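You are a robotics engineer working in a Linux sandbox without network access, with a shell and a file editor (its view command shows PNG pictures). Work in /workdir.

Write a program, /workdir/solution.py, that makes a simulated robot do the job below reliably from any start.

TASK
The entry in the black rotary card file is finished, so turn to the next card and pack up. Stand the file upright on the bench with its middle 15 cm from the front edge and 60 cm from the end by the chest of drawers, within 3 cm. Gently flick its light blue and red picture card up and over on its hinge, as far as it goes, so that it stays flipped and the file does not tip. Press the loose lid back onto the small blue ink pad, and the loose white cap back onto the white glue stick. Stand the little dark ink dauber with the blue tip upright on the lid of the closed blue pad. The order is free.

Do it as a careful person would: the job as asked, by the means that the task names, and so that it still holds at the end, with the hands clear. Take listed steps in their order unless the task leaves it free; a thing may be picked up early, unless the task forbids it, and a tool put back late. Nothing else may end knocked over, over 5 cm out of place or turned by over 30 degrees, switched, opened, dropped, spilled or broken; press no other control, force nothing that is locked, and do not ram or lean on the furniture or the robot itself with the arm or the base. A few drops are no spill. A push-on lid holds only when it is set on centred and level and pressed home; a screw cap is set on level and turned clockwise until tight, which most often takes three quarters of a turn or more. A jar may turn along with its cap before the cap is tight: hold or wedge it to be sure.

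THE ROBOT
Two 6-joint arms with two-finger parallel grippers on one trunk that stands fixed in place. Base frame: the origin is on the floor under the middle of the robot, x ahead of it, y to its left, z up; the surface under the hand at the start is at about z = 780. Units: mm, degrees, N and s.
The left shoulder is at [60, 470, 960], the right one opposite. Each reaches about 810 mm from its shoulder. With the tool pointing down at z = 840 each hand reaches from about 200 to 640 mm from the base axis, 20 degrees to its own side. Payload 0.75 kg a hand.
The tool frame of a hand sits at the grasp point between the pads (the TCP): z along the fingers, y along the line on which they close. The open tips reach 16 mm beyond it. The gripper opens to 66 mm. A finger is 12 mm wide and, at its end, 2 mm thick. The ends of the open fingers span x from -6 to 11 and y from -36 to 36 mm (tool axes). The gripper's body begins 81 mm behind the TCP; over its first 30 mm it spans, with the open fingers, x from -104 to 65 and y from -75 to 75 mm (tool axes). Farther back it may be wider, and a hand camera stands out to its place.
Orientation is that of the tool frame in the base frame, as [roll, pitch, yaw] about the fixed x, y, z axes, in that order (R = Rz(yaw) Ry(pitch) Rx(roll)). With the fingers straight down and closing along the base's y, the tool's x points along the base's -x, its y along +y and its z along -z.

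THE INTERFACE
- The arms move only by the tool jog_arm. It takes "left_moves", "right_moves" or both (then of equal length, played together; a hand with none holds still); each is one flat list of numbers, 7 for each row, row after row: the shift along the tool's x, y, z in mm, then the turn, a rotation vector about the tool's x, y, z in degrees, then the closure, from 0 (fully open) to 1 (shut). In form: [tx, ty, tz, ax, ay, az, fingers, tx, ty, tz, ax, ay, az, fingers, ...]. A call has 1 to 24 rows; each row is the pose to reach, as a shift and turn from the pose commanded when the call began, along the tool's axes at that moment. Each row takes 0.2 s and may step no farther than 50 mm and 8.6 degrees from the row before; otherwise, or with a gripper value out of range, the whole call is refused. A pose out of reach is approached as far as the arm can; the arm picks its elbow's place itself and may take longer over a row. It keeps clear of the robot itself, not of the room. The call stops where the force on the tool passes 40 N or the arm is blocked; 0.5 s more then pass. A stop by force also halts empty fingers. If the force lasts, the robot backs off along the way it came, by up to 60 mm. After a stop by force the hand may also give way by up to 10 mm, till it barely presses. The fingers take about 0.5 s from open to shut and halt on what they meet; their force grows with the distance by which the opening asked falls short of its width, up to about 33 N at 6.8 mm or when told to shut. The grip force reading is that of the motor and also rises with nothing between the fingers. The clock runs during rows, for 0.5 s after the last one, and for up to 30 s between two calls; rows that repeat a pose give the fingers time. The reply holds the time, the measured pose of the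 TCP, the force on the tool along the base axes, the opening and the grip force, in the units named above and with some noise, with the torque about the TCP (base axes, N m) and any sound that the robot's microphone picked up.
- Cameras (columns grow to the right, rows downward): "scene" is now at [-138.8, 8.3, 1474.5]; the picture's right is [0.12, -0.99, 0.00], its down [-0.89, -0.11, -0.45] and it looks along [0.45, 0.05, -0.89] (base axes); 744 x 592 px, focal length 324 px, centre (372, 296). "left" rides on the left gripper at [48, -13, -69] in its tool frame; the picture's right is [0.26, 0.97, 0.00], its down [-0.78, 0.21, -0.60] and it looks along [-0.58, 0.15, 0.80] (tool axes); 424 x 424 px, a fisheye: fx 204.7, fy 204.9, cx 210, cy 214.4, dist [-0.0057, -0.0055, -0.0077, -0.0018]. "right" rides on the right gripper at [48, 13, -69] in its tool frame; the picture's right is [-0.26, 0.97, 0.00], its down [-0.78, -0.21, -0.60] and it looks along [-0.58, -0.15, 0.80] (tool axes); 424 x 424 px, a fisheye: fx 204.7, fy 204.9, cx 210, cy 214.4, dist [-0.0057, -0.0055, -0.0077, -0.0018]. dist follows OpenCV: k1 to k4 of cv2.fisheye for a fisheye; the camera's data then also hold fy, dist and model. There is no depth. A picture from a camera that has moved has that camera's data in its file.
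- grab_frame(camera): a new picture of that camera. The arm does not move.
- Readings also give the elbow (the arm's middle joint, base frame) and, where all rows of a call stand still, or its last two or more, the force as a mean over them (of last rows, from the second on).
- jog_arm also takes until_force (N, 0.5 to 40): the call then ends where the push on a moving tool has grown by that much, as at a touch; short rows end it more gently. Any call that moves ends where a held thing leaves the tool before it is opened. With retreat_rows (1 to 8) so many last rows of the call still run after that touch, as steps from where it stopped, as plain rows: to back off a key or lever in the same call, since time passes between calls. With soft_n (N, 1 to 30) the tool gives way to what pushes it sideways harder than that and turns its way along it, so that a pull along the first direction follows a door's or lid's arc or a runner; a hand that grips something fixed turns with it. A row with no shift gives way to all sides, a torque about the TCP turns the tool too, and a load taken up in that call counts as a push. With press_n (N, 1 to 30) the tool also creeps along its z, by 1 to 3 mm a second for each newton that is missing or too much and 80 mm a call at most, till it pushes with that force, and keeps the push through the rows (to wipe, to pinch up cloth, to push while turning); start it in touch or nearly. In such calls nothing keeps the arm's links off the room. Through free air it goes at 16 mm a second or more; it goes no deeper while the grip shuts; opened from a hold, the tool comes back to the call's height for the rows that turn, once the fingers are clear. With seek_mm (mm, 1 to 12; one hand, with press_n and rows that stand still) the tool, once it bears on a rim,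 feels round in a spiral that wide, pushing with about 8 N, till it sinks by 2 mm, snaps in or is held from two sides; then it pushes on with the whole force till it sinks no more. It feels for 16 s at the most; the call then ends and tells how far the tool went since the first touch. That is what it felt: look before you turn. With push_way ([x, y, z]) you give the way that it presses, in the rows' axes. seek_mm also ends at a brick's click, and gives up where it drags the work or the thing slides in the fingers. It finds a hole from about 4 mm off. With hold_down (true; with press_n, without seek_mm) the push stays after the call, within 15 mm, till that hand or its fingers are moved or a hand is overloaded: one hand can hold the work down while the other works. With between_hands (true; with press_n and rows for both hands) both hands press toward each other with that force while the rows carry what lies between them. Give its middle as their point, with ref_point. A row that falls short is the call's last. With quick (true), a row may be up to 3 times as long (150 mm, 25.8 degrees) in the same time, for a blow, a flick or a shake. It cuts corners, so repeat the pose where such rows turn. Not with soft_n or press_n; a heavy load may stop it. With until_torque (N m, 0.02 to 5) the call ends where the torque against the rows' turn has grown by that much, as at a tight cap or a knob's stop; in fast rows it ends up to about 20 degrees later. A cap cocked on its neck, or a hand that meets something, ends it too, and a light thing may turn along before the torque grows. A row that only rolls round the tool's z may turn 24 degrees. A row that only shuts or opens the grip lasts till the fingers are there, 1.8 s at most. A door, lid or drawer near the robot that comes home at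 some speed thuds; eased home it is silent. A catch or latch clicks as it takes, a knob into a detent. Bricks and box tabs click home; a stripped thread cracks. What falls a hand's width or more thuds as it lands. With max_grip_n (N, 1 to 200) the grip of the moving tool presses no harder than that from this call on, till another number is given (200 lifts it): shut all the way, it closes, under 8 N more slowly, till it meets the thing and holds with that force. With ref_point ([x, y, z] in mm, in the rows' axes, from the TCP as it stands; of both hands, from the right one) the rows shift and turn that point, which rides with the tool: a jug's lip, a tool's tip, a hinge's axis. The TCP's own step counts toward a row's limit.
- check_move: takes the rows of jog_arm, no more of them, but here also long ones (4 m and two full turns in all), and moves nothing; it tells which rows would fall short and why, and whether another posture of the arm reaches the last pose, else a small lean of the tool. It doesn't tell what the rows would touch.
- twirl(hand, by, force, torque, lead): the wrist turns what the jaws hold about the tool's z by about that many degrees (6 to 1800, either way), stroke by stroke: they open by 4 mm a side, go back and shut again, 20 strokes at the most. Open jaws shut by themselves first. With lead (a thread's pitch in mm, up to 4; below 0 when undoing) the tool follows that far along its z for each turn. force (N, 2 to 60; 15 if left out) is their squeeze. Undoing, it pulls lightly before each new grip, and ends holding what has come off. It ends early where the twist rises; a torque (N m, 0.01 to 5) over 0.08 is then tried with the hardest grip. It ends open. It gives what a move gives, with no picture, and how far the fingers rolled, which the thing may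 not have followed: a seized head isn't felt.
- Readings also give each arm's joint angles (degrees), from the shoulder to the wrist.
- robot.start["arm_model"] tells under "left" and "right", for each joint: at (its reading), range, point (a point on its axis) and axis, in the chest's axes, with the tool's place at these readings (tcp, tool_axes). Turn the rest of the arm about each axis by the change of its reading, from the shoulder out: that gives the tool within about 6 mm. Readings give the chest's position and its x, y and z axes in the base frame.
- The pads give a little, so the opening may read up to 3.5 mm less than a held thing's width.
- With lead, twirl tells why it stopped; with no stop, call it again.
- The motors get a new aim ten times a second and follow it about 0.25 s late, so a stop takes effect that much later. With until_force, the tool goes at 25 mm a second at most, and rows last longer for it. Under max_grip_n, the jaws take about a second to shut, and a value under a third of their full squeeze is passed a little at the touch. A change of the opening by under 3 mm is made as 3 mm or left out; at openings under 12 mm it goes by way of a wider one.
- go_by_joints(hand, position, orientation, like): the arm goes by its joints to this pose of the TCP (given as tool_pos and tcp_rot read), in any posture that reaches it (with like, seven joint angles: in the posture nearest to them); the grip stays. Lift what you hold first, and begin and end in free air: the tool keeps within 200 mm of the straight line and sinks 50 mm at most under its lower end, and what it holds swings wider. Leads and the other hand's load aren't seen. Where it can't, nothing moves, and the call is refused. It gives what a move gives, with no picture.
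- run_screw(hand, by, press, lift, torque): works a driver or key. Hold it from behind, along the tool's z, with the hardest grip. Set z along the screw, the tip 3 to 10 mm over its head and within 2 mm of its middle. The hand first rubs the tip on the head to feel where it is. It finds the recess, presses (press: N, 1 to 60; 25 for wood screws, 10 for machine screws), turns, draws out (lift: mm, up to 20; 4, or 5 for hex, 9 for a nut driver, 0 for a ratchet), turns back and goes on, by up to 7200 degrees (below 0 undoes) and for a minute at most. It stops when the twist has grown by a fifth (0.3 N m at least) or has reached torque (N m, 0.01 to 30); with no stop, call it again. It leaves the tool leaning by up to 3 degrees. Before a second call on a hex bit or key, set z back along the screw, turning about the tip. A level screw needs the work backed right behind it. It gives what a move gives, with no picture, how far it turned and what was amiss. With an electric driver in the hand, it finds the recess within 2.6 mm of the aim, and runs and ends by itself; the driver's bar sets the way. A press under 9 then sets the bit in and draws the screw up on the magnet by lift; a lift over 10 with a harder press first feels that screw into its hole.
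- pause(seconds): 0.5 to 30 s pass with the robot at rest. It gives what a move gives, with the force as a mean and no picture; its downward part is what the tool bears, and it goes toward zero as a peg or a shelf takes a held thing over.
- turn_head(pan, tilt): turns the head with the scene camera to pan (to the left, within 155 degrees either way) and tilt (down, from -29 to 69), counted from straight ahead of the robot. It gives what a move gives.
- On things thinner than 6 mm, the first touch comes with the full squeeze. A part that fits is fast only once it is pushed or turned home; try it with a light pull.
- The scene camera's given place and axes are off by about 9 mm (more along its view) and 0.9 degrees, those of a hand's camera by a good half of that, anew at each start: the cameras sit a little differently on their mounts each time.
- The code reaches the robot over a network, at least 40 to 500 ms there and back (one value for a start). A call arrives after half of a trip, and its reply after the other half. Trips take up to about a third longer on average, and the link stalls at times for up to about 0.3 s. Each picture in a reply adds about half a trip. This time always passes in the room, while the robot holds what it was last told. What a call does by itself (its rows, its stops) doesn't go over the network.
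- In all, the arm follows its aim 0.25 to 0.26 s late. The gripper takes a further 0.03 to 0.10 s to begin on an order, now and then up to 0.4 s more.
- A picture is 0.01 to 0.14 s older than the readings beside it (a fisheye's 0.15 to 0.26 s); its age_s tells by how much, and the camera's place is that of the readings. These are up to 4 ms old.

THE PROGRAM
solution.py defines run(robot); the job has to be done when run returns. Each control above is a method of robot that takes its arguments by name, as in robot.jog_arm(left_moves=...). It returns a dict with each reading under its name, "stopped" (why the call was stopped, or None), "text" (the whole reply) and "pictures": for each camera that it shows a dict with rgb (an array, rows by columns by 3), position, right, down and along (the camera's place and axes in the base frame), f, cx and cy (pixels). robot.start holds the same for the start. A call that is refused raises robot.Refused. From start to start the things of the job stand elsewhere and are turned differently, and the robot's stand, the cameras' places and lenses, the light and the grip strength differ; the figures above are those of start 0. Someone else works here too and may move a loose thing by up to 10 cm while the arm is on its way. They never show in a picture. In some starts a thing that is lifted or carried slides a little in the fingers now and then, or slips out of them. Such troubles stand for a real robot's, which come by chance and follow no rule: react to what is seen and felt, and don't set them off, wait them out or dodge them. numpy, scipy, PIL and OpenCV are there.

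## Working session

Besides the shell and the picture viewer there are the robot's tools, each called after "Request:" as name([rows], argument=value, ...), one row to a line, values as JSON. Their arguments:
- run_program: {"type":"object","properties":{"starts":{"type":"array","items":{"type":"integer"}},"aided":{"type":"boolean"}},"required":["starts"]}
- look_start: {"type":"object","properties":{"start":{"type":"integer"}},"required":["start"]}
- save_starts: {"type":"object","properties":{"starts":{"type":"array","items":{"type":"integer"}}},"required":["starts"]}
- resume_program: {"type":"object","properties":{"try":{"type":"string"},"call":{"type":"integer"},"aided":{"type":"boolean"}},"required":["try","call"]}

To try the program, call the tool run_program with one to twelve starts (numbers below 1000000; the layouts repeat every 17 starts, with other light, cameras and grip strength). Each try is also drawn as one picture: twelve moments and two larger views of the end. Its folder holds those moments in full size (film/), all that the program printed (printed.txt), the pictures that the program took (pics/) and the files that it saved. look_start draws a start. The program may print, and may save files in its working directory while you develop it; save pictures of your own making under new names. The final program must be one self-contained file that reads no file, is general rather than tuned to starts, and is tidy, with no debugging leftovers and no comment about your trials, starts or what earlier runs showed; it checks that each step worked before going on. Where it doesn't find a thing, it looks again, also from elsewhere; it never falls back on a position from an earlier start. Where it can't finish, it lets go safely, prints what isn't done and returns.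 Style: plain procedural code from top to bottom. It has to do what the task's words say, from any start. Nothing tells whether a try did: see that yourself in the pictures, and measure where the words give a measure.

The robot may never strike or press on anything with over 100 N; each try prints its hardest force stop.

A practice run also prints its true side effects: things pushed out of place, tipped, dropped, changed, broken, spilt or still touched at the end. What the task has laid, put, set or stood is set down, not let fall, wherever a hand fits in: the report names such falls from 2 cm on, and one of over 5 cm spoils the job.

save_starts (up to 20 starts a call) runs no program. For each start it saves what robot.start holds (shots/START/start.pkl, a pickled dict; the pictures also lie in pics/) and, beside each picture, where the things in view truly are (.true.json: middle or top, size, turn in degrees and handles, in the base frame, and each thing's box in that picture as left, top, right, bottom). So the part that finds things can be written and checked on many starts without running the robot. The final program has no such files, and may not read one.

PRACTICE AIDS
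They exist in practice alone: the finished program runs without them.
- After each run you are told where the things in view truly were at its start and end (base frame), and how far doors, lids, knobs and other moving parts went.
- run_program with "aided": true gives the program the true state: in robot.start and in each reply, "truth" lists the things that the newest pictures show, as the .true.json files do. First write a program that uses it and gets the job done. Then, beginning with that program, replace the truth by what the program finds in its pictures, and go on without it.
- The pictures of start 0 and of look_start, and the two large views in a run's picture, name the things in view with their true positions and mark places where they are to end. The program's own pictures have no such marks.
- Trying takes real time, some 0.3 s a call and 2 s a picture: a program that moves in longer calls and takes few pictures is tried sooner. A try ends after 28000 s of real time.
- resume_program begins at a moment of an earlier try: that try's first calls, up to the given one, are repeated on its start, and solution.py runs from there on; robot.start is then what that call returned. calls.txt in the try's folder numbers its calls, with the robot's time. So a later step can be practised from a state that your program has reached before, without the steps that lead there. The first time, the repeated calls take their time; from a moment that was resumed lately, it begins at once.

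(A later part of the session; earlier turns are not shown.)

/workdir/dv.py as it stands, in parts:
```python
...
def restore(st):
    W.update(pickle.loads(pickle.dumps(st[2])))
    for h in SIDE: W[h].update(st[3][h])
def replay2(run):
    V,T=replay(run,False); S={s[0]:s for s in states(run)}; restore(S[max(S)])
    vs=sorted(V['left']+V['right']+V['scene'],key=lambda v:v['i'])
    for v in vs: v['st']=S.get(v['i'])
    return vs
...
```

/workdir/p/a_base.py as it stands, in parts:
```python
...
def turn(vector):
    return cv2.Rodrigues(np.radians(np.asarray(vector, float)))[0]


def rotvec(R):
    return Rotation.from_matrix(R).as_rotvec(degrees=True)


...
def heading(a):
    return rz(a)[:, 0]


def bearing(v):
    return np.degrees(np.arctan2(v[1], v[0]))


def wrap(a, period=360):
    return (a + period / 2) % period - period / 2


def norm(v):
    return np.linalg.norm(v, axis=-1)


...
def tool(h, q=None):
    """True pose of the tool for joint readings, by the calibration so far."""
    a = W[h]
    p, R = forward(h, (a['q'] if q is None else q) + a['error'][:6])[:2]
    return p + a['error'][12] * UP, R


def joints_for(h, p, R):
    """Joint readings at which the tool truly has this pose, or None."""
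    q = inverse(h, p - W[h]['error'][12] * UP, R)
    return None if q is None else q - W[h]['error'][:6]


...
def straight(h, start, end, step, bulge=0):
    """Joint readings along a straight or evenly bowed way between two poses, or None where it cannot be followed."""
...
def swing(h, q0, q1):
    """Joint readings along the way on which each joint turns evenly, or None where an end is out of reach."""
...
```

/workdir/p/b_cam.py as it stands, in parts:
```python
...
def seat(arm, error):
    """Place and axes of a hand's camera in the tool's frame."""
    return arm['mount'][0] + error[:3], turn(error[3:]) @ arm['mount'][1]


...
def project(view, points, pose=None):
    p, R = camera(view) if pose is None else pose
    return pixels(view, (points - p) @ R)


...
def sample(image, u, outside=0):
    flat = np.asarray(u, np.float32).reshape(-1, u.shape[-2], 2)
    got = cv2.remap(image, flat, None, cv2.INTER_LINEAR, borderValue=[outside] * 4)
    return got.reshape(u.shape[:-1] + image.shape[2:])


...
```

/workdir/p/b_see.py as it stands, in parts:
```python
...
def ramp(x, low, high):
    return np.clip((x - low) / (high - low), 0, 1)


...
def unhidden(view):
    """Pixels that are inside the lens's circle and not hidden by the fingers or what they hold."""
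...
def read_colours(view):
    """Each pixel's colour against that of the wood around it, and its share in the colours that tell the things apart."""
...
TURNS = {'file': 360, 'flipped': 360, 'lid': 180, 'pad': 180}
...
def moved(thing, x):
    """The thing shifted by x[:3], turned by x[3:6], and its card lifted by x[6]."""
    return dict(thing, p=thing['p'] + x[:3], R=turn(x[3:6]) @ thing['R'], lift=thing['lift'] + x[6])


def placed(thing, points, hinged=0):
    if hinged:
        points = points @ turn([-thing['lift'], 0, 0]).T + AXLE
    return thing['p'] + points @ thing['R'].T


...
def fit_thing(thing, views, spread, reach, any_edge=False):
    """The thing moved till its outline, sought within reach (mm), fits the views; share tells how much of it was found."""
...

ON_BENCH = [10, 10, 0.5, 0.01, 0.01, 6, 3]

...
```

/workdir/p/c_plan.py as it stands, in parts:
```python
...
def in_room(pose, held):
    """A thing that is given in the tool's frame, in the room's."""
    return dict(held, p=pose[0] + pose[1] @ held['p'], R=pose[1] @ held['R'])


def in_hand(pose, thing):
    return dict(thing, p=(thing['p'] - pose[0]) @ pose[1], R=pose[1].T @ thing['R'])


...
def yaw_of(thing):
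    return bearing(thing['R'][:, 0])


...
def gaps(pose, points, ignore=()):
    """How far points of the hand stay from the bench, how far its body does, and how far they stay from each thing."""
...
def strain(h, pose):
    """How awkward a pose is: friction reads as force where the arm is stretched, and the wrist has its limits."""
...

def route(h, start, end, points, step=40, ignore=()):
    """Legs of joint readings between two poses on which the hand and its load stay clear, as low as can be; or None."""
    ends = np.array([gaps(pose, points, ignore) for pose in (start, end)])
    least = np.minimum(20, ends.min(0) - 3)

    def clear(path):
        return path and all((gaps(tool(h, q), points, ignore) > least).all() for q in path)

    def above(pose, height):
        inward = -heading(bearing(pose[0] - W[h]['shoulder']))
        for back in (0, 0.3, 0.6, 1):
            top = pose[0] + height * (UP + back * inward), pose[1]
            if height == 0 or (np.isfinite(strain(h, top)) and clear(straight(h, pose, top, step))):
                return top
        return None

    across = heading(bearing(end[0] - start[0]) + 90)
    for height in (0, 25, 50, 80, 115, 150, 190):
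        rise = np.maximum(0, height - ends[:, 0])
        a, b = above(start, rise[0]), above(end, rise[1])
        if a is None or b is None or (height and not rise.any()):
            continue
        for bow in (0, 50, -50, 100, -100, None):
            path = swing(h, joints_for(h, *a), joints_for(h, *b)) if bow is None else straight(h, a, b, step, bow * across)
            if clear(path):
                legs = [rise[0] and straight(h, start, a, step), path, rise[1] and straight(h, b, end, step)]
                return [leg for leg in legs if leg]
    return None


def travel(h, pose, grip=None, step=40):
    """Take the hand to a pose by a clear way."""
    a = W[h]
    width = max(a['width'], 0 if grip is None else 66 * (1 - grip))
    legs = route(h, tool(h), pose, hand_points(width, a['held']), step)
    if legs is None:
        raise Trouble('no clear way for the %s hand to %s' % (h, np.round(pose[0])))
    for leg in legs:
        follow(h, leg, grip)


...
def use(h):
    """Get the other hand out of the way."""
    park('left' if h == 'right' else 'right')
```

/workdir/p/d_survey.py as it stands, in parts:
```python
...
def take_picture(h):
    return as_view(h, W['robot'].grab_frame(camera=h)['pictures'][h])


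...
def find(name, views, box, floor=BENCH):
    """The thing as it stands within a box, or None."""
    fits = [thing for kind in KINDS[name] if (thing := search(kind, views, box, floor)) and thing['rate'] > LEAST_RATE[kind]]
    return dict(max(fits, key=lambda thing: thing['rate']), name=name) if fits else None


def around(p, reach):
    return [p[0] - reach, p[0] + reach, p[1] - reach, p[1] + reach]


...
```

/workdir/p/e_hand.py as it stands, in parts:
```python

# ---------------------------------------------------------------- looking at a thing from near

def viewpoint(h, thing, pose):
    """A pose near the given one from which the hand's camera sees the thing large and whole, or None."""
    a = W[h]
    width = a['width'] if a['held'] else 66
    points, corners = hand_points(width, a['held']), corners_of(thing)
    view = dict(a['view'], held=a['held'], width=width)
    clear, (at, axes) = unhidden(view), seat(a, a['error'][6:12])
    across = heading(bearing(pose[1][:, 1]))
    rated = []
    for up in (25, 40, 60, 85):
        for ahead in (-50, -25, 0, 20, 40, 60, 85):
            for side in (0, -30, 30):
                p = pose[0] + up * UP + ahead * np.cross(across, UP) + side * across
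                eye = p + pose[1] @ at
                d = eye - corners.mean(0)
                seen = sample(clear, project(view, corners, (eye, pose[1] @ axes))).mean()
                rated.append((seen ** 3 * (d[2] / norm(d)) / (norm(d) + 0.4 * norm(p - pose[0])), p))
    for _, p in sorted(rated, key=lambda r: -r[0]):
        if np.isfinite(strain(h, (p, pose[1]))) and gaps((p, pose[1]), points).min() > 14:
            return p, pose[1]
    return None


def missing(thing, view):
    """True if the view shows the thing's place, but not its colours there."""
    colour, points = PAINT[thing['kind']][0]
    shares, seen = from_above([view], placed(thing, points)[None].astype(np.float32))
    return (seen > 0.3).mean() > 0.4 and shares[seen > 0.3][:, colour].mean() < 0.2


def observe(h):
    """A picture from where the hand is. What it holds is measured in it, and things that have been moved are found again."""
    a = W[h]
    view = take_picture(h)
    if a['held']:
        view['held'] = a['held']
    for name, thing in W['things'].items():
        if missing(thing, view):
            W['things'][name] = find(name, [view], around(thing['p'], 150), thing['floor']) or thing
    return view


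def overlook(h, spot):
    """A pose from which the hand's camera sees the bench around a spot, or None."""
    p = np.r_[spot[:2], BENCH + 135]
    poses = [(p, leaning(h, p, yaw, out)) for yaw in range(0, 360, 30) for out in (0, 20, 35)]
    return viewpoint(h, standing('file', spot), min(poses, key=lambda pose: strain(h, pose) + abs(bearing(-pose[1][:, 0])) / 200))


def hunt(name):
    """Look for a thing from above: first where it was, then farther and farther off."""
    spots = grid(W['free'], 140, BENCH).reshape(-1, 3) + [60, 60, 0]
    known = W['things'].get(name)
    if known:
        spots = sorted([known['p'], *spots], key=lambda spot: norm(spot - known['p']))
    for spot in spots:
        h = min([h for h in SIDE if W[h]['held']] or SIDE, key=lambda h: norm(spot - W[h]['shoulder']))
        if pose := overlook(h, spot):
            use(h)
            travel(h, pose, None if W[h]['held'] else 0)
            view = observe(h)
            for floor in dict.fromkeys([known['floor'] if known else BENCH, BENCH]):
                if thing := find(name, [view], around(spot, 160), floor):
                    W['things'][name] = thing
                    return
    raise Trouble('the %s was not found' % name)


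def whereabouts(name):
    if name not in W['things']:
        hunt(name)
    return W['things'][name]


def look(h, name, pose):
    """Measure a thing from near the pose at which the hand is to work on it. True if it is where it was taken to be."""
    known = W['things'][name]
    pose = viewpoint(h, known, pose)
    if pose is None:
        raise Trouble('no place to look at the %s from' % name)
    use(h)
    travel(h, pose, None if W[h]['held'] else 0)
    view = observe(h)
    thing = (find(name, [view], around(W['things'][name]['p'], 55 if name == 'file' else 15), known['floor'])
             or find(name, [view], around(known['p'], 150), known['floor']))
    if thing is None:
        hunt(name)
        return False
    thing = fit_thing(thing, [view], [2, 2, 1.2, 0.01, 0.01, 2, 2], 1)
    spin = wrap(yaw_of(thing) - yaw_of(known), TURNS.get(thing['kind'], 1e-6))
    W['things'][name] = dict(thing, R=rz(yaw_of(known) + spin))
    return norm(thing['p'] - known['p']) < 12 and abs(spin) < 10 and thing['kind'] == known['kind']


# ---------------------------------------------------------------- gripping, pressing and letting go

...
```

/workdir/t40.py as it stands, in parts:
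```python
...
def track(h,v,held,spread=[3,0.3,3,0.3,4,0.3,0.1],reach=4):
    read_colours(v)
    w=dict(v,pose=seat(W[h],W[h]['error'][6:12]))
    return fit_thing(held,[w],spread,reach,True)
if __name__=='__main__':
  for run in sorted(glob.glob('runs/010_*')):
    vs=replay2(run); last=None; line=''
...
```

```bash
cd /workdir && python3 - <<'EOF'
c=open('p/c_plan.py').read()
i,j=c.index('def route('),c.index('def travel(')
c=c[:i]+'''def route(h, start, end, points, step=40, ignore=()):
    """Legs of joint readings between two poses on which the hand and its load stay clear, as low as can be; or None."""
    ends = np.array([gaps(pose, points, ignore) for pose in (start, end)])
    least = np.minimum(20, 0.7 * ends.min(0) - 2)

    def clear(path):
        return path and all((gaps(tool(h, q), points, ignore) > least).all() for q in path)

    def way_out(pose, rise, aside):
        inward = -heading(bearing(pose[0] - W[h]['shoulder']))
        for back in (0, 0.3, 0.6, 1):
            top = pose[0] + rise * (UP + back * inward) + aside, pose[1]
            if norm(top[0] - pose[0]) == 0 or (np.isfinite(strain(h, top)) and clear(straight(h, pose, top, step))):
                return top
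        return None

    across, none = heading(bearing(end[0] - start[0]) + 90), np.zeros(3)
    asides = [far * heading(way) for far in (50, 100) for way in range(0, 360, 45)]
    detours = [(none, none)] + [(aside, none) for aside in asides] + [(none, aside) for aside in asides]
    heights = [0] + [height for height in (25, 50, 80, 115, 150, 190) if height > ends[:, 0].min()]
    options = sorted(((height, detour) for height in heights for detour in detours), key=lambda o: o[0] + 1.2 * norm(sum(o[1])))
    for height, detour in options:
        a, b = (way_out(pose, max(0, height - low), aside) for pose, low, aside in zip((start, end), ends[:, 0], detour))
        for bow in (0, 50, -50, 100, -100, None) if a and b else ():
            path = swing(h, joints_for(h, *a), joints_for(h, *b)) if bow is None else straight(h, a, b, step, bow * across)
            if clear(path):
                return [leg for leg in (norm(a[0] - start[0]) and straight(h, start, a, step), path,
                                        norm(b[0] - end[0]) and straight(h, b, end, step)) if leg]
    return None


'''+c[j:]
open('p/c_plan.py','w').write(c)

e=open('p/e_hand.py').read()
e=e.replace("""                seen = sample(clear, project(view, corners, (eye, pose[1] @ axes))).mean()
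                rated.append((seen ** 3 * (d[2] / norm(d)) / (norm(d) + 0.4 * norm(p - pose[0])), p))
""","""                seen = sample(clear, project(view, corners, (eye, pose[1] @ axes))).mean()
                central = 0.5 + 0.5 * ramp(-d @ pose[1] @ axes[:, 2] / norm(d), 0.72, 0.88)
                rated.append((seen ** 3 * central * d[2] / norm(d) / (abs(norm(d) - 105) + 105 + 0.4 * norm(p - pose[0])), p))
""")
i,j=e.index('def observe('),e.index('def overlook(')
e=e[:i]+'''def track(h, view):
    """Measure the held thing's outline against that of the first picture in the grip, and follow it where it has slid."""
    a, held = W[h], W[h]['held']
    read_colours(view)
    views = [dict(view, pose=seat(a, a['error'][6:12]))]
    if 'seen' not in held:
        held['seen'] = fit_thing(held, views, [2, 0.5, 2, 0.5, 2, 0.5, 2], 3, True)
    before = held['seen']
    still = fit_thing(before, views, [0.15] * 7, 1, True)
    if still['share'] < 0.8 * before['share']:
        starts = [moved(before, np.array([x, 0, z, 0, tilt, 0, 0])) for x, z, tilt in SLIDES]
        now = max((fit_thing(start, views, [3, 0.5, 3, 1, 5, 1, 0.1], 4, True) for start in starts),
                  key=lambda fit: fit['share'] - 0.01 * norm(fit['p'] - before['p']) - 0.004 * norm(rotvec(fit['R'] @ before['R'].T)))
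        if now['share'] > max(still['share'] + 0.15, 0.75 * before['share']):
            held.update(in_room((now['p'], now['R']), in_hand((before['p'], before['R']), held)), seen=now)


def observe(h):
    """A picture from where the hand is. What it holds is measured in it, and things that have been moved are found again."""
    view = take_picture(h)
    if W[h]['held']:
        track(h, view)
        view['held'] = W[h]['held']
        view['clear'] = unhidden(view)
    for name, thing in W['things'].items():
        if missing(thing, view):
            W['things'][name] = find(name, [view], around(thing['p'], 150), thing['floor']) or thing
    return view


'''+e[j:]
e=e.replace("""# ---------------------------------------------------------------- looking at a thing from near

""","""# ---------------------------------------------------------------- looking at a thing from near

# shifts along the tool's x and z, and tilts, from which a thing that has slid in the fingers is sought
SLIDES = ((0, 0, 0), (4, 0, 0), (-4, 0, 0), (0, 6, 0), (-2, 0, -12), (2, 0, 12))


""")
i,j=e.index('def look('),e.index('# ---------------------------------------------------------------- gripping')
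e=e[:i]+'''def look(h, name, pose):
    """Measure a thing from near the pose at which the hand is to work on it. True if it is where it was taken to be."""
    known, views = W['things'][name], []
    use(h)
    for spot in filter(None, (viewpoint(h, known, raised(pose, more)) for more in (0, 45))):
        travel(h, spot, None if W[h]['held'] else 0)
        views.append(observe(h))
        thing = (find(name, views, around(W['things'][name]['p'], 55 if name == 'file' else 15), known['floor'])
                 or find(name, views, around(known['p'], 150), known['floor']))
        if thing:
            thing = fit_thing(thing, views, [2, 2, 1.2, 0.01, 0.01, 2, 2], 1)
            break
    else:
        thing = hunt(name)
    spin = wrap(yaw_of(thing) - yaw_of(known), TURNS.get(thing['kind'], 1e-6))
    W['things'][name] = dict(thing, R=rz(yaw_of(known) + spin))
    return norm(thing['p'] - known['p']) < 12 and abs(spin) < 10 and thing['kind'] == known['kind']


'''+e[j:]
e=e.replace("""                    W['things'][name] = thing
                    return
""","""                    W['things'][name] = thing
                    return thing
""")
e=e.replace("""    if name not in W['things']:
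        hunt(name)
    return W['things'][name]
""","""    return W['things'].get(name) or hunt(name)
""")
open('p/e_hand.py','w').write(e)
b=open('p/b_see.py').read()
b=b.replace("ON_BENCH = [10, 10, 0.5,","ON_BENCH = [10, 10, 0.8,")
open('p/b_see.py','w').write(b)
EOF
cat > t44.py <<'EOF'
from dv import *
import copy
np.set_printoptions(precision=1)
rng=np.random.default_rng(1)
res={}
for run in sorted(glob.glob('runs/010_*')):
    vs=replay2(run); last=None
    for v in vs:
        if v['hand']=='scene' or not v['st']: continue
        restore(v['st']); h=v['hand']; held=W[h]['held']
        if not held: last=None; continue
        if last!=held['name']:
            track(h,v); ref=copy.deepcopy(W[h]['held']); n=0; last=held['name']; continue
        n+=1
        if n>4: continue
        c=np.array([0,0,{'file':60,'cap':10,'lid':5,'dauber':8}[last]])
        def err(): 
            t=W[h]['held']; return np.r_[ref['R'].T@(placed(t,c)-placed(ref,c)),rotvec(t['R']@ref['R'].T)[1]]
        W[h]['held']=copy.deepcopy(ref); track(h,v)
        if norm(err())>0.01: print('alarm',run[-2:],v['i'],last,err())
        if last=='file' or n>2: continue
        x=np.array([rng.normal()*2.5,0,-abs(rng.normal())*4,0,rng.normal()*7,0,0]); piv=np.array([3,0,8.])
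        sh=lambda t: dict(t,p=piv+turn(x[3:6])@(t['p']-piv)+x[:3],R=turn(x[3:6])@t['R'])
        W[h]['held']=dict(sh(ref),seen=sh(ref['seen'])); e0=err(); track(h,v); res.setdefault(last,[]).append((e0,err()))
for n,r in res.items():
    r=np.array(r); print(n,len(r))
    for k,nm in ((0,'before'),(1,'after')): print('  ',nm,'lat',np.percentile(norm(r[:,k,:2]),[50,80,95,100]),'z',np.percentile(abs(r[:,k,2]),[50,80,95,100]),'tilt',np.percentile(abs(r[:,k,3]),[50,80,95,100]))
EOF
time python3 t44.py
```

```text
alarm 31 97 cap [ 0.6  0.0 -0.6  3.0]
alarm 33 49 file [-0.7 -3.2 -4.8 -0.1]
alarm 35 123 cap [ 2.0 -0.2 -2.0 -2.5]
alarm 39 48 file [ 0.7 -4.5 -1.0  6.9]
alarm 40 49 file [-0.5  1.1 -1.6  2.4]
alarm 49 56 file [-0.4 -0.1 -1.3  1.3]
cap 24
   before lat [ 2.0  4.1  5.6  5.8] z [ 2.6  4.9  6.5  7.3] tilt [  4.8   7.4  12.4  15.8]
   after lat [ 0.4  0.7  1.2  1.4] z [ 0.5  1.0  1.6  1.8] tilt [ 1.6  2.8  3.2  3.2]
lid 26
   before lat [ 1.2  2.5  4.7  9.4] z [ 1.9  3.2  4.3  6.5] tilt [  4.8   8.6  11.3  11.5]
   after lat [ 0.3  0.7  1.4  3.9] z [ 0.3  0.6  2.2  2.7] tilt [  0.6   3.5   7.9  11.4]
dauber 24
   before lat [ 1.4  3.0  4.7  5.3] z [  3.0   4.8   9.7  10.9] tilt [  3.8   8.3  14.3  17.3]
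   after lat [ 0.9  2.3  3.8  5.9] z [ 1.0  3.0  4.7  7.5] tilt [  3.2   6.0  10.3  22.5]
real	0m39.842s
user	0m39.552s
sys	0m0.384s
```

```bash
cd /workdir; wc -l p/*.py; cat p/a_base.py p/b_cam.py
```

```text
  249 p/a_base.py
  297 p/b_cam.py
  303 p/b_see.py
  133 p/c_plan.py
  103 p/d_survey.py
  221 p/e_hand.py
  245 p/f_jobs.py
 1551 total
import numpy as np
import cv2
from scipy.optimize import least_squares
from scipy.spatial.transform import Rotation

BENCH = 780.0
UP = np.array([0.0, 0.0, 1.0])
SIDE = {'left': 1, 'right': -1}
LOW = np.array([-170.0, -100, 14, -140, 16, -168])
HIGH = np.array([170.0, 68, 165, 140, 122, 168])
STIFFNESS = np.array([1200, 2250, 3500, 170, 650, 170.0])

W = {}


class Trouble(Exception):
    """A step did not work out."""


# ---------------------------------------------------------------- geometry

def turn(vector):
    return cv2.Rodrigues(np.radians(np.asarray(vector, float)))[0]


def rotvec(R):
    return Rotation.from_matrix(R).as_rotvec(degrees=True)


def rz(a):
    c, s = np.cos(np.radians(a)), np.sin(np.radians(a))
    return np.array([[c, -s, 0], [s, c, 0], [0, 0, 1.0]])


def ry(a):
    c, s = np.cos(np.radians(a)), np.sin(np.radians(a))
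    return np.array([[c, 0, s], [0, 1.0, 0], [-s, 0, c]])


def heading(a):
    return rz(a)[:, 0]


def bearing(v):
    return np.degrees(np.arctan2(v[1], v[0]))


def wrap(a, period=360):
    return (a + period / 2) % period - period / 2


def norm(v):
    return np.linalg.norm(v, axis=-1)


def pointing(yaw, tilt=0):
    """Tool axes with the camera behind the fingers as seen along yaw, and the fingers leaning that way by tilt."""
    return rz(yaw) @ ry(180 - tilt)


# ---------------------------------------------------------------- the arms

def forward(h, q):
    """TCP, tool axes, and each joint's axis and a point on it."""
    a = W[h]
    base = rz(q[0])
    elbow = a['shoulder'] + a['links'][0] * (base @ ry(q[1] + a['crank']))[:, 2]
    forearm = base @ ry(q[1] + q[2])
    wrist = elbow + a['links'][1] * forearm[:, 2]
    rolled = forearm @ rz(q[3])
    R = rolled @ ry(q[4]) @ rz(q[5])
    axes = np.array([UP, base[:, 1], base[:, 1], forearm[:, 2], rolled[:, 1], R[:, 2]])
    points = np.array([a['shoulder'], a['shoulder'], elbow, wrist, wrist, wrist])
    return wrist + a['links'][2] * R[:, 2], R, axes, points


def inverse(h, p, R):
    """Joint angles for a pose, or None where it is out of the range that is used here."""
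    a = W[h]
    upper, fore, hand = a['links']
    w = p - hand * R[:, 2] - a['shoulder']
    r, d = np.hypot(w[0], w[1]), norm(w)
    if not 150 < d < upper + fore - 8:
        return None
    lean = np.arctan2(r, w[2]) - np.arccos((upper ** 2 + d * d - fore ** 2) / (2 * upper * d))
    slope = np.degrees(np.arctan2(r - upper * np.sin(lean), w[2] - upper * np.cos(lean)))
    lean = np.degrees(lean) - a['crank']
    M = (rz(bearing(w)) @ ry(slope)).T @ R
    q = np.array([bearing(w), lean, slope - lean, bearing(M[:2, 2]),
                  np.degrees(np.arccos(np.clip(M[2, 2], -1, 1))), bearing([-M[2, 0], M[2, 1]])])
    return q if np.all(q > LOW) and np.all(q < HIGH) else None


def jacobian(p, axes, points):
    """Shift (mm) and turn (degrees) of a point on the tool for one degree of each joint."""
    return np.vstack([np.radians(np.cross(axes, p - points)).T, axes.T])


def take_readings(reply):
    W['reply'] = reply
    W['heard'] += str(reply.get('heard', ''))
    for h, s in SIDE.items():
        q = np.array(reply[h + '_joint angles'], float)[[0, 1, 3, 4, 5, 6]] * [-s, 1, 1, -s, 1, -s]
        p, R, axes, points = forward(h, q)
        read = Rotation.from_euler('xyz', reply[h + '_tcp_rot'], degrees=True).as_matrix()
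        weight = np.repeat([0.4, 1.0], 3)
        J = jacobian(p, axes, points) * weight[:, None]
        miss = np.r_[reply[h + '_tool_pos'] - p, rotvec(read @ R.T)] * weight
        W[h]['q'] = q + np.linalg.solve(J.T @ J + np.eye(6), J.T @ miss)
        W[h]['width'] = float(reply[h + '_width'])


def set_up(robot):
    W.clear()
    W.update(robot=robot, things={}, heard='')
    for h, s in SIDE.items():
        model = robot.start['arm_model'][h]
        at = np.array(model['point'], float) + robot.start['chest position']
        tcp = np.array(model['tcp'], float) + robot.start['chest position']
        upper = at[3] - at[1]
        W[h] = dict(
            shoulder=at[1], links=(norm(upper), norm(at[5] - at[3]), norm(tcp - at[5])),
            crank=np.degrees(np.arctan2(np.dot(np.cross(UP, upper), model['axis'][1]), upper[2])) - model['at'][1],
            error=np.zeros(13), grip=0.0, held=None, load=0.0, matches=[], tips=[],
            lag=np.zeros((6, 2)), lag_spread=np.array([np.diag([0.1, 0.06]) ** 2] * 6))
        p = np.array(robot.start[h + '_tool_pos'], float)
        R = Rotation.from_euler('xyz', robot.start[h + '_tcp_rot'], degrees=True).as_matrix()
        picture = robot.start['pictures'][h]
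        W[h]['mount'] = (picture['position'] - p) @ R, R.T @ picture_axes(picture)
    take_readings(robot.start)


def tool(h, q=None):
    """True pose of the tool for joint readings, by the calibration so far."""
    a = W[h]
    p, R = forward(h, (a['q'] if q is None else q) + a['error'][:6])[:2]
    return p + a['error'][12] * UP, R


def joints_for(h, p, R):
    """Joint readings at which the tool truly has this pose, or None."""
    q = inverse(h, p - W[h]['error'][12] * UP, R)
    return None if q is None else q - W[h]['error'][:6]


def lead(h, q, way):
    """How far the command must lie from a joint angle to bring the joint there, against weight, load and friction."""
    a = W[h]
    p, R, axes, points = forward(h, q)
    out = (np.array([points[2], points[3], p - 120 * R[:, 2]]) - points[0]) @ heading(q[0])
    moment = out @ [0.0074, 0.0034, 0.0059]
    sag = np.array([0, -0.22 - 0.2 * moment, -0.37, 0, -0.12, 0])
    band = np.array([0.09, 0.45 + 0.1 * moment, 0.33, 0.05, 0.12, 0.06])
    levers = np.degrees(jacobian(p + R @ a['held']['p'] if a['held'] else p, axes, points)[2])
    return sag + a['load'] * levers / STIFFNESS + a['lag'][:, 0] + way * (band + a['lag'][:, 1])


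def send(h, commands, grips, **options):
    """Play joint commands as rows of jog_arm."""
    a = W[h]
    poses = []
    p0, R0 = a['command']
    for q, grip in zip(commands, grips):
        p, R = forward(h, q)[:2]
        w = rotvec(R0.T @ R)
        n = int(max(norm(p - p0) / 48, norm(w) / 8.3)) + 1
        poses += [(p0 + (p - p0) * k / n, R0 @ turn(w * k / n), grip) for k in range(1, n + 1)]
        p0, R0 = p, R
    for first in range(0, len(poses), 24):
        p0, R0 = a['command']
        rows = [np.r_[(p - p0) @ R0, rotvec(R0.T @ R), grip] for p, R, grip in poses[first:first + 24]]
        reply = W['robot'].jog_arm(**{h + '_moves': np.ravel(rows).tolist()}, **options)
        take_readings(reply)
        *a['command'], a['grip'] = poses[first:first + 24][-1]
        if reply['stopped']:
            a['command'] = forward(h, a['q'])[:2]
            raise Trouble('the %s arm was stopped: %s' % (h, reply['stopped']))


def follow(h, path, grip=None, learn=True):
    """Move along joint readings, one for each row, with the friction made up for; then ease off so that nothing creeps."""
    a = W[h]
    before, last, way, commands = a['q'], a['q'], np.zeros(6), []
    idle = np.abs(np.array(path) - before).max(0) < 0.04
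    for q in path:
        way = np.where(~idle & (np.abs(q - last) > 0.004), np.sign(q - last), way)
        commands.append(q + lead(h, q, way))
        last = q
    commands += commands[-1:] * 2 + [last + lead(h, last, way * [1, 0.3, 0.5, 1, 1, 1])]
    send(h, commands, [a['grip'] if grip is None else grip] * len(commands))
    travel = np.abs(a['q'] - before)
    for j in np.flatnonzero(~idle & learn):
        P, H = a['lag_spread'][j], np.array([1, way[j]])
        P += np.diag([0.02 + 0.08 * min(travel.max() / 25, 1), 0.02]) ** 2
        gain = P @ H / (H @ P @ H + (0.16 + 0.15 * min(travel[j] / 15, 1)) ** 2)
        a['lag'][j] += gain * (last[j] - a['q'][j])
        P -= np.outer(gain, H @ P)
    a['lag'][:, 1] = np.clip(a['lag'][:, 1], [-0.05, -0.2, -0.15, -0.05, -0.1, -0.05], [0.1, 0.4, 0.3, 0.1, 0.15, 0.1])


def eased(n):
    """Fractions of a way, row by row, with a soft start and a softer end."""
    t = np.arange(1, n + 1) / n
    return t * t * (6 - 8 * t + 3 * t * t)


def straight(h, start, end, step, bulge=0):
    """Joint readings along a straight or evenly bowed way between two poses, or None where it cannot be followed."""
    (p0, R0), (p1, R1) = start, end
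    least = wrap(bearing(R1[:, 1]) - bearing(R0[:, 1]))
    for spin in (least, least - 360 * np.sign(least))[:1 + (abs(least) > 45)]:
        w = rotvec(rz(-spin) @ R1 @ R0.T)
        n = int(1.8 * max((norm(p1 - p0) + 2 * norm(bulge * np.ones(3))) / step, (abs(spin) + norm(w)) / min(7, step / 3))) + 1
        path = [joints_for(h, p0 + (p1 - p0) * t + 4 * t * (1 - t) * bulge, rz(spin * t) @ turn(w * t) @ R0) for t in np.r_[0, eased(n)]]
        if all(q is not None for q in path) and np.abs(np.diff(path, axis=0)).max() < 25:
            return path[1:]
    return None


def swing(h, q0, q1):
    """Joint readings along the way on which each joint turns evenly, or None where an end is out of reach."""
    if q0 is None or q1 is None:
        return None
    (p0, R0), (p1, R1) = tool(h, q0), tool(h, q1)
    n = int(1.8 * max(norm(p1 - p0) / 42, norm(rotvec(R1 @ R0.T)) / 7.5, np.abs(q1 - q0).max() / 9)) + 1
    return [q0 + (q1 - q0) * t for t in eased(n)]


def move(h, p, R=None, step=30, within=None, **options):
    """Go straight to a true pose; with within (mm), creep on till the tool is that near."""
    R = tool(h)[1] if R is None else R
    for _ in range(6):
        path = straight(h, tool(h), (p, R), step)
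        if path is None:
            raise Trouble('the %s hand cannot reach %s' % (h, np.round(p)))
        follow(h, path, **options)
        at, axes = tool(h)
        if within is None or (norm(at - p) < within and norm(rotvec(axes @ R.T)) < 0.5 + within / 2):
            return


def anchor(h, q):
    """Go to joint readings by an absolute command, after which the commanded pose is known."""
    a = W[h]
    a['command'] = p, R = forward(h, q + lead(h, q, 0))[:2]
    s = SIDE[h]
    take_readings(W['robot'].go_by_joints(
        hand=h, position=p.tolist(), orientation=Rotation.from_matrix(R).as_euler('xyz', degrees=True).tolist(),
        like=np.insert(q * [-s, 1, 1, -s, 1, -s], 2, 0).tolist()))


# ---------------------------------------------------------------- cameras

def picture_axes(picture):
    return Rotation.from_matrix(np.array([picture[k] for k in ('right', 'down', 'along')], float).T).as_matrix()


def as_view(h, picture):
    view = {k: picture[k] for k in ('rgb', 'f', 'cx', 'cy')}
    view.update(hand=h, fy=picture.get('fy', picture['f']), dist=picture.get('dist') if h in SIDE else None)
    if h in SIDE:
        a = W[h]
        p, R, axes, points = forward(h, a['q'])
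        p = p + R @ a['mount'][0]
        moved = np.r_[picture['position'] - p, rotvec(picture_axes(picture) @ (R @ a['mount'][1]).T)]
        moved = np.linalg.lstsq(jacobian(p, axes, points), moved, rcond=1e-3)[0]
        view.update(q=a['q'] + 0.7 * moved, width=a['width'], slip=np.zeros(6))
        a['q'], a['view'] = a['q'] + moved, view
    else:
        view['pose'] = np.array(picture['position'], float), picture_axes(picture)
    return view


def seat(arm, error):
    """Place and axes of a hand's camera in the tool's frame."""
    return arm['mount'][0] + error[:3], turn(error[3:]) @ arm['mount'][1]


def camera(view):
    """Place and axes of the camera when the picture was taken."""
    if 'pose' in view:
        return view['pose']
    a = W[view['hand']]
    p, R = tool(view['hand'], view['q'])
    at, axes = seat(a, a['error'][6:12])
    return p + R @ at + view['slip'][:3], turn(view['slip'][3:]) @ R @ axes


def bent(view, angle):
    k, t = view['dist'], angle * angle
    return angle * (1 + t * (k[0] + t * (k[1] + t * (k[2] + t * k[3]))))


def pixels(view, d):
    """Pixels of directions given in the camera's axes."""
    if view['dist'] is None:
        scale = 1 / np.maximum(d[..., 2], 1e-3)
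    else:
        r = np.hypot(d[..., 0], d[..., 1]) + 1e-6
        scale = bent(view, np.minimum(np.arctan2(r, d[..., 2]), 1.35)) / r
    return np.stack([view['cx'] + view['f'] * d[..., 0] * scale, view['cy'] + view['fy'] * d[..., 1] * scale], -1)


def project(view, points, pose=None):
    p, R = camera(view) if pose is None else pose
    return pixels(view, (points - p) @ R)


def rays(view, u):
    """Directions of pixels in the camera's axes."""
    x = (np.asarray(u, float) - [view['cx'], view['cy']]) / [view['f'], view['fy']]
    r = norm(x)[..., None] + 1e-9
    table = np.linspace(0, 1.35, 200)
    angle = np.arctan(r) if view['dist'] is None else np.interp(r, bent(view, table), table)
    return np.concatenate([x / r * np.sin(angle), np.cos(angle)], -1)


def sample(image, u, outside=0):
    flat = np.asarray(u, np.float32).reshape(-1, u.shape[-2], 2)
    got = cv2.remap(image, flat, None, cv2.INTER_LINEAR, borderValue=[outside] * 4)
    return got.reshape(u.shape[:-1] + image.shape[2:])


def blur(image, sigma):
    return cv2.GaussianBlur(image, (0, 0), sigma)


def grid(box, step, z):
    x, y = np.meshgrid(np.arange(box[0], box[1], step), np.arange(box[2], box[3], step), indexing='ij')
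    return np.stack([x, y, np.full(x.shape, z)], -1).astype(np.float32)


def in_lens(view):
    rows, columns = view['rgb'].shape[:2]
    mask = np.full((rows, columns), view['dist'] is None, np.uint8)
    return cv2.circle(mask, (int(view['cx']), int(view['cy'])), min(rows, columns) // 2 - 4, 1, -1) > 0


def wood_mask(view):
    rgb = blur(view['rgb'].astype(np.float32), 0.8) + 2
    red, yellow = np.log(rgb[..., 0] / rgb[..., 1]), np.log(rgb[..., 1] / rgb[..., 2])
    likely = (yellow > 0.25) & (rgb[..., 0] > 70) & (red > 0.05)
    if likely.sum() < 500:
        return np.zeros(red.shape, np.uint8)
    mask = ((np.abs(red - np.median(red[likely])) < 0.25) & (yellow > 0.6 * np.median(yellow[likely]))
            & (rgb[..., 0] > 0.3 * np.median(rgb[likely, 0])) & in_lens(view))
    return cv2.erode(mask.astype(np.uint8), np.ones((5, 5), np.uint8))


# ---------------------------------------------------------------- calibration of a hand and its camera

ERROR_SPREAD = np.array([0.3, 1, 1, 3, 2, 4, 4, 4, 4, 0.6, 0.6, 0.6, 3])


def grain(view, box):
    """The bench's grain as seen from above at 1 mm a pixel, and where it is seen well."""
    if 'wood' not in view:
        view['wood'] = wood_mask(view)
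    p, R = camera(view)
    d = grid(box, 1, BENCH) - p.astype(np.float32)
    u = pixels(view, d @ R.astype(np.float32))
    rgb = view['rgb'].astype(np.float32)
    shade = sample(np.log(rgb[..., 1] + 0.5 * rgb[..., 2] + 8), u)
    good = sample(view['wood'].astype(np.float32), u) * ((d * d).sum(-1) < -d[..., 2] * view['f'] * 2.8)
    near = blur(good, 1.1)
    band = blur(shade * good, 1.1) / (near + 1e-4) - blur(shade * good, 4) / (blur(good, 4) + 1e-4)
    good = near > 0.97
    limit = 5 * np.median(np.abs(band[good])) if good.any() else 1
    return np.clip(band * good / limit, -1, 1).astype(np.float32), good


def match_grain(one, two, reach):
    """Rays of two views that meet the same bit of grain, each pair with its weight in the bench's plane."""
    spots = np.array([camera(v)[0] for v in (one, two)])
    span = 1.9 * (spots[:, 2] - BENCH)
    free = W['free']
    box = [max(free[0], *(spots[:, 0] - span)), min(free[1], *(spots[:, 0] + span)),
           max(free[2], *(spots[:, 1] - span)), min(free[3], *(spots[:, 1] + span))]
    size, found = 32, []
    if min(box[1] - box[0], box[3] - box[2]) < size + 2 * reach + 4:
        return None
    (A, good_a), (B, good_b) = grain(one, box), grain(two, box)
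    far = np.hypot(*np.mgrid[-reach:reach + 1, -reach:reach + 1]) / reach
    for i in range(reach, A.shape[0] - size - reach, 24):
        for j in range(reach, A.shape[1] - size - reach, 24):
            here = np.s_[i:i + size, j:j + size]
            if good_a[here].mean() < 0.8 or good_b[here].mean() < 0.8:
                continue
            score = cv2.matchTemplate(B[i - reach:i + size + reach, j - reach:j + size + reach], A[here], cv2.TM_CCOEFF_NORMED)
            di, dj = np.array(np.unravel_index(np.argmax(score - 0.1 * far ** 2), score.shape)) - reach
            if score[di + reach, dj + reach] < 0.6:
                continue
            there = np.s_[i + di:i + di + size, j + dj:j + dj + size]
            both = good_a[here] & good_b[there]
            a, b = A[here] / A[here][both].std(), B[there] / B[there][both].std()
            ga, gb = np.array(np.gradient(a))[:, both], np.array(np.gradient(b))[:, both]
            value, ways = np.linalg.eigh((ga @ gb.T + gb @ ga.T) / 2)
            value = np.where(value > 0.12 * value[1], value, 0)
            rest = (a - b)[both]
            shift = np.clip(ways.T @ (ga + gb) @ rest / 2 / (value + 1e-3) * (value > 0), -1, 1)
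            spread = np.sqrt(0.2 ** 2 + 40 * rest.var() / (np.maximum(value, 0) + 1e-3))
            middle = np.array([box[0] + i, box[2] + j]) + np.argwhere(both).mean(0)
            found.append((np.r_[middle, BENCH], np.r_[middle + [di, dj] + ways @ shift, BENCH], ways.T / spread[:, None]))
    if len(found) < 6:
        return None
    first, second, weight = map(np.array, zip(*found))
    return one, two, (first - spots[0]) @ camera(one)[1], (second - spots[1]) @ camera(two)[1], weight


def on_bench(pose, directions):
    """Where a camera's rays meet the bench, and how that changes with a shift and a turn of the camera."""
    p, R = pose
    d = directions @ R.T
    d *= (BENCH - p[2]) / d[:, 2:]
    shift = np.concatenate([np.tile(np.eye(3), (len(d), 1, 1)), np.radians(np.cross(d[:, None], np.eye(3)))], 2)
    return (p + d)[:, :2], shift[:, :2] - (d[:, :2] / d[:, 2:])[..., None] * shift[:, 2:]


def fit_errors(h, scales):
    """Fit the arm's joint offsets and the camera's seat to the matched grain and the fingers' outline."""
    a = W[h]
    views = list({id(v): v for match in a['matches'] for v in match[:2]}.values())
    spread = np.r_[ERROR_SPREAD, np.tile(np.repeat([0.2, 0.04], 3), len(views))]
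    for scale in scales:
        state = np.r_[a['error'], np.ravel([v['slip'] for v in views])]
        H, b, poses, moves = np.diag(spread ** -2), -state / spread ** 2, {}, {}
        for i, v in enumerate(views):
            _, R, axes, points = forward(h, v['q'] + a['error'][:6])
            poses[id(v)], M = camera(v), np.zeros((6, len(state)))
            M[:, :6] = jacobian(poses[id(v)][0], axes, points)
            M[:3, 6:9] = M[3:, 9:12] = R
            M[2, 12] = 1
            M[:, 13 + 6 * i:19 + 6 * i] = np.eye(6)
            moves[id(v)] = M
        for one, two, first, second, weight in a['matches']:
            (x, dx), (y, dy) = on_bench(poses[id(one)], first), on_bench(poses[id(two)], second)
            miss, J = np.einsum('nij,nj->ni', weight, x - y), weight @ np.concatenate([dx, -dy], 2)
            trust = 0.5 / (1 + (norm(miss) / scale) ** 2) ** (1 if scale > 4 else 2)
            M = np.vstack([moves[id(one)], moves[id(two)]])
            H += M.T @ np.einsum('n,nia,nib->ab', trust, J, J) @ M
            b -= M.T @ np.einsum('n,nia,ni->a', trust, J, miss)
        if a['tips']:
            found, firmness = a['tips']
            H[6:12, 6:12] += firmness
            b[6:12] += firmness @ (found - a['error'][6:12])
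        state += np.linalg.solve(H, b)
        a['error'] = state[:13]
        for v, slip in zip(views, state[13:].reshape(-1, 6)):
            v['slip'] = slip
    a['doubt'] = np.linalg.inv(H)[:13, :13]


# ---------------------------------------------------------------- fitting outlines to pictures

def find_edges(image, u, normals, reach, clear=None):
    """How far from each pixel, along its normal, the image rises (a colour image: changes) most steeply, and how steeply."""
    steps = np.arange(-reach - 1.5, reach + 1.6, 0.5)
    line = u[:, None] + steps[:, None] * normals[:, None]
    along = normals[:, None, ::-1] * [1, -1]
    profile = np.mean([sample(image, line + k * along, np.nan) for k in (-1, 0, 1)], 0)
    rise = np.nan_to_num(profile[:, 4:] + profile[:, 3:-1] - profile[:, 1:-3] - profile[:, :-4]) / 2
    if image.ndim == 3:
        rise = norm(rise)
    if clear is not None:
        rise *= sample(clear, line)[:, 2:-2] > 0.99
    peak = np.where((rise[:, 1:-1] >= rise[:, :-2]) & (rise[:, 1:-1] > rise[:, 2:]) & (rise[:, :-2] * rise[:, 2:] != 0), rise[:, 1:-1], 0)
    best = np.argmax(peak * (1 - 0.6 * (steps[3:-3] / reach) ** 2), 1)
    before, top, after = (rise[np.arange(len(u)), best + k] for k in range(3))
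    return steps[best + 3] + 0.25 * (before - after) / np.minimum(before - 2 * top + after, -1e-6), peak[np.arange(len(u)), best]


def fit_outline(x, spread, outline, pictures, reaches, tolerance=1.0):
    """Move a model's parameters x till its edges lie on those of the pictures.

    outline(x, picture) gives the edge points as pixels, and for each a pixel a little way toward the side where
    picture['image'] should be higher. Returns x, its information matrix, and the share of points that found their edge.
    """
    x = np.array(x, float)
    start, spread, swell = x.copy(), np.r_[spread, 0.3], 0.0
    for reach in reaches:
        found = []
        for picture in pictures:
            u, normals, used = outline(x, picture, None)
            offset, rise = find_edges(picture['image'], u, normals, reach, picture.get('clear'))
            visible = np.ones(len(u), bool) if 'clear' not in picture else sample(picture['clear'], u)[...] > 0.99
            strength = np.clip(rise / picture['rise'], 0, 1) ** 2 * (rise > 0.25 * picture['rise'])
            found.append((picture, used, normals, u + offset[:, None] * normals, strength, visible))

        def misses(x):
            return np.concatenate([((outline(x, p, used)[0] - u) * n).sum(1) for p, used, n, u, _, _ in found])

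        strength, visible = (np.concatenate([f[k] for f in found]) for k in (4, 5))
        miss = misses(x)
        J = np.column_stack([(misses(x + 0.05 * e) - miss) / 0.05 for e in np.eye(len(x))] + [np.ones(len(miss))])
        miss, step, off = miss + swell, np.zeros(len(spread)), np.r_[x - start, swell]
        for scale in np.geomspace(reach / 1.5, max(0.5, reach / 6), 6):
            weight = strength / (1 + ((miss + J @ step) / scale) ** 2) ** 2
            H = J.T @ (J * weight[:, None])
            step = -np.linalg.solve(H + np.diag(spread ** -2), J.T @ (weight * miss) + off / spread ** 2)
        x, swell = x + step[:-1], swell + step[-1]
    fits = (np.abs(miss + J @ step) < tolerance) & (strength > 0.1)
    return x, np.linalg.inv(np.linalg.inv(H + np.diag(spread ** -2))[:-1, :-1]), fits.sum() / max(visible.sum(), 0.3 * len(fits))


def edge_pixels(view, pose, points, tangents):
    """Pixels of edge points, and normals that point to the left of the tangents as the camera sees them."""
    u = project(view, points, pose)
    t = project(view, points + 0.1 * tangents, pose) - u
    return u, t[:, ::-1] * [1, -1] / (norm(t)[:, None] + 1e-9)


def line_points(a, b, n):
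    a, b = np.array(a, float), np.array(b, float)
    return np.linspace(a, b, n), np.tile((b - a) / norm(b - a), (n, 1))


def finger_edges(width):
    """The straight edges that bound the fingers as the hand's camera sees them, in the tool's frame."""
    y, parts = width / 2 + 0.25, []
    for s in (-1, 1):
        for a, b, n in (([15.9, y + 19.6, -23.7], [8.25, y + 2.9, 14.3], 14), ([6.4, y, 16.3], [-0.5, y, 16.3], 6),
                        ([-2.7, y + 0.2, 14.3], [-20.0, y + 5.0, -33.7], 16)):
            points, tangents = line_points(np.multiply(a, [1, s, 1]), np.multiply(b, [1, s, 1]), n)
            parts.append((points, -s * tangents))
    return [np.vstack(part) for part in zip(*parts)]


def find_fingers(h, views):
    """Seat of the camera from the outline of the open fingers."""
    a = W[h]
    image = np.percentile([v['rgb'][..., 0] for v in views], 75, axis=0).astype(np.float32)
    edges = finger_edges(views[0]['width'])

    def outline(x, picture, used):
        return *edge_pixels(views[0], seat(a, x), *edges), None

    best = None
    for shift in np.vstack([np.zeros(3), 6 * np.eye(3), -6 * np.eye(3)]):
        fit = fit_outline(np.r_[shift, 0, 0, 0], [20, 20, 20, 3, 3, 3], outline, [dict(image=image, rise=25)], (22, 14, 8, 4, 2))
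        if best is None or fit[2] > best[2]:
            best = fit
        if best[2] > 0.9:
            break
    if best[2] > 0.7:
        a['tips'] = best[0], best[1] * 9
    return best[2] > 0.7
```

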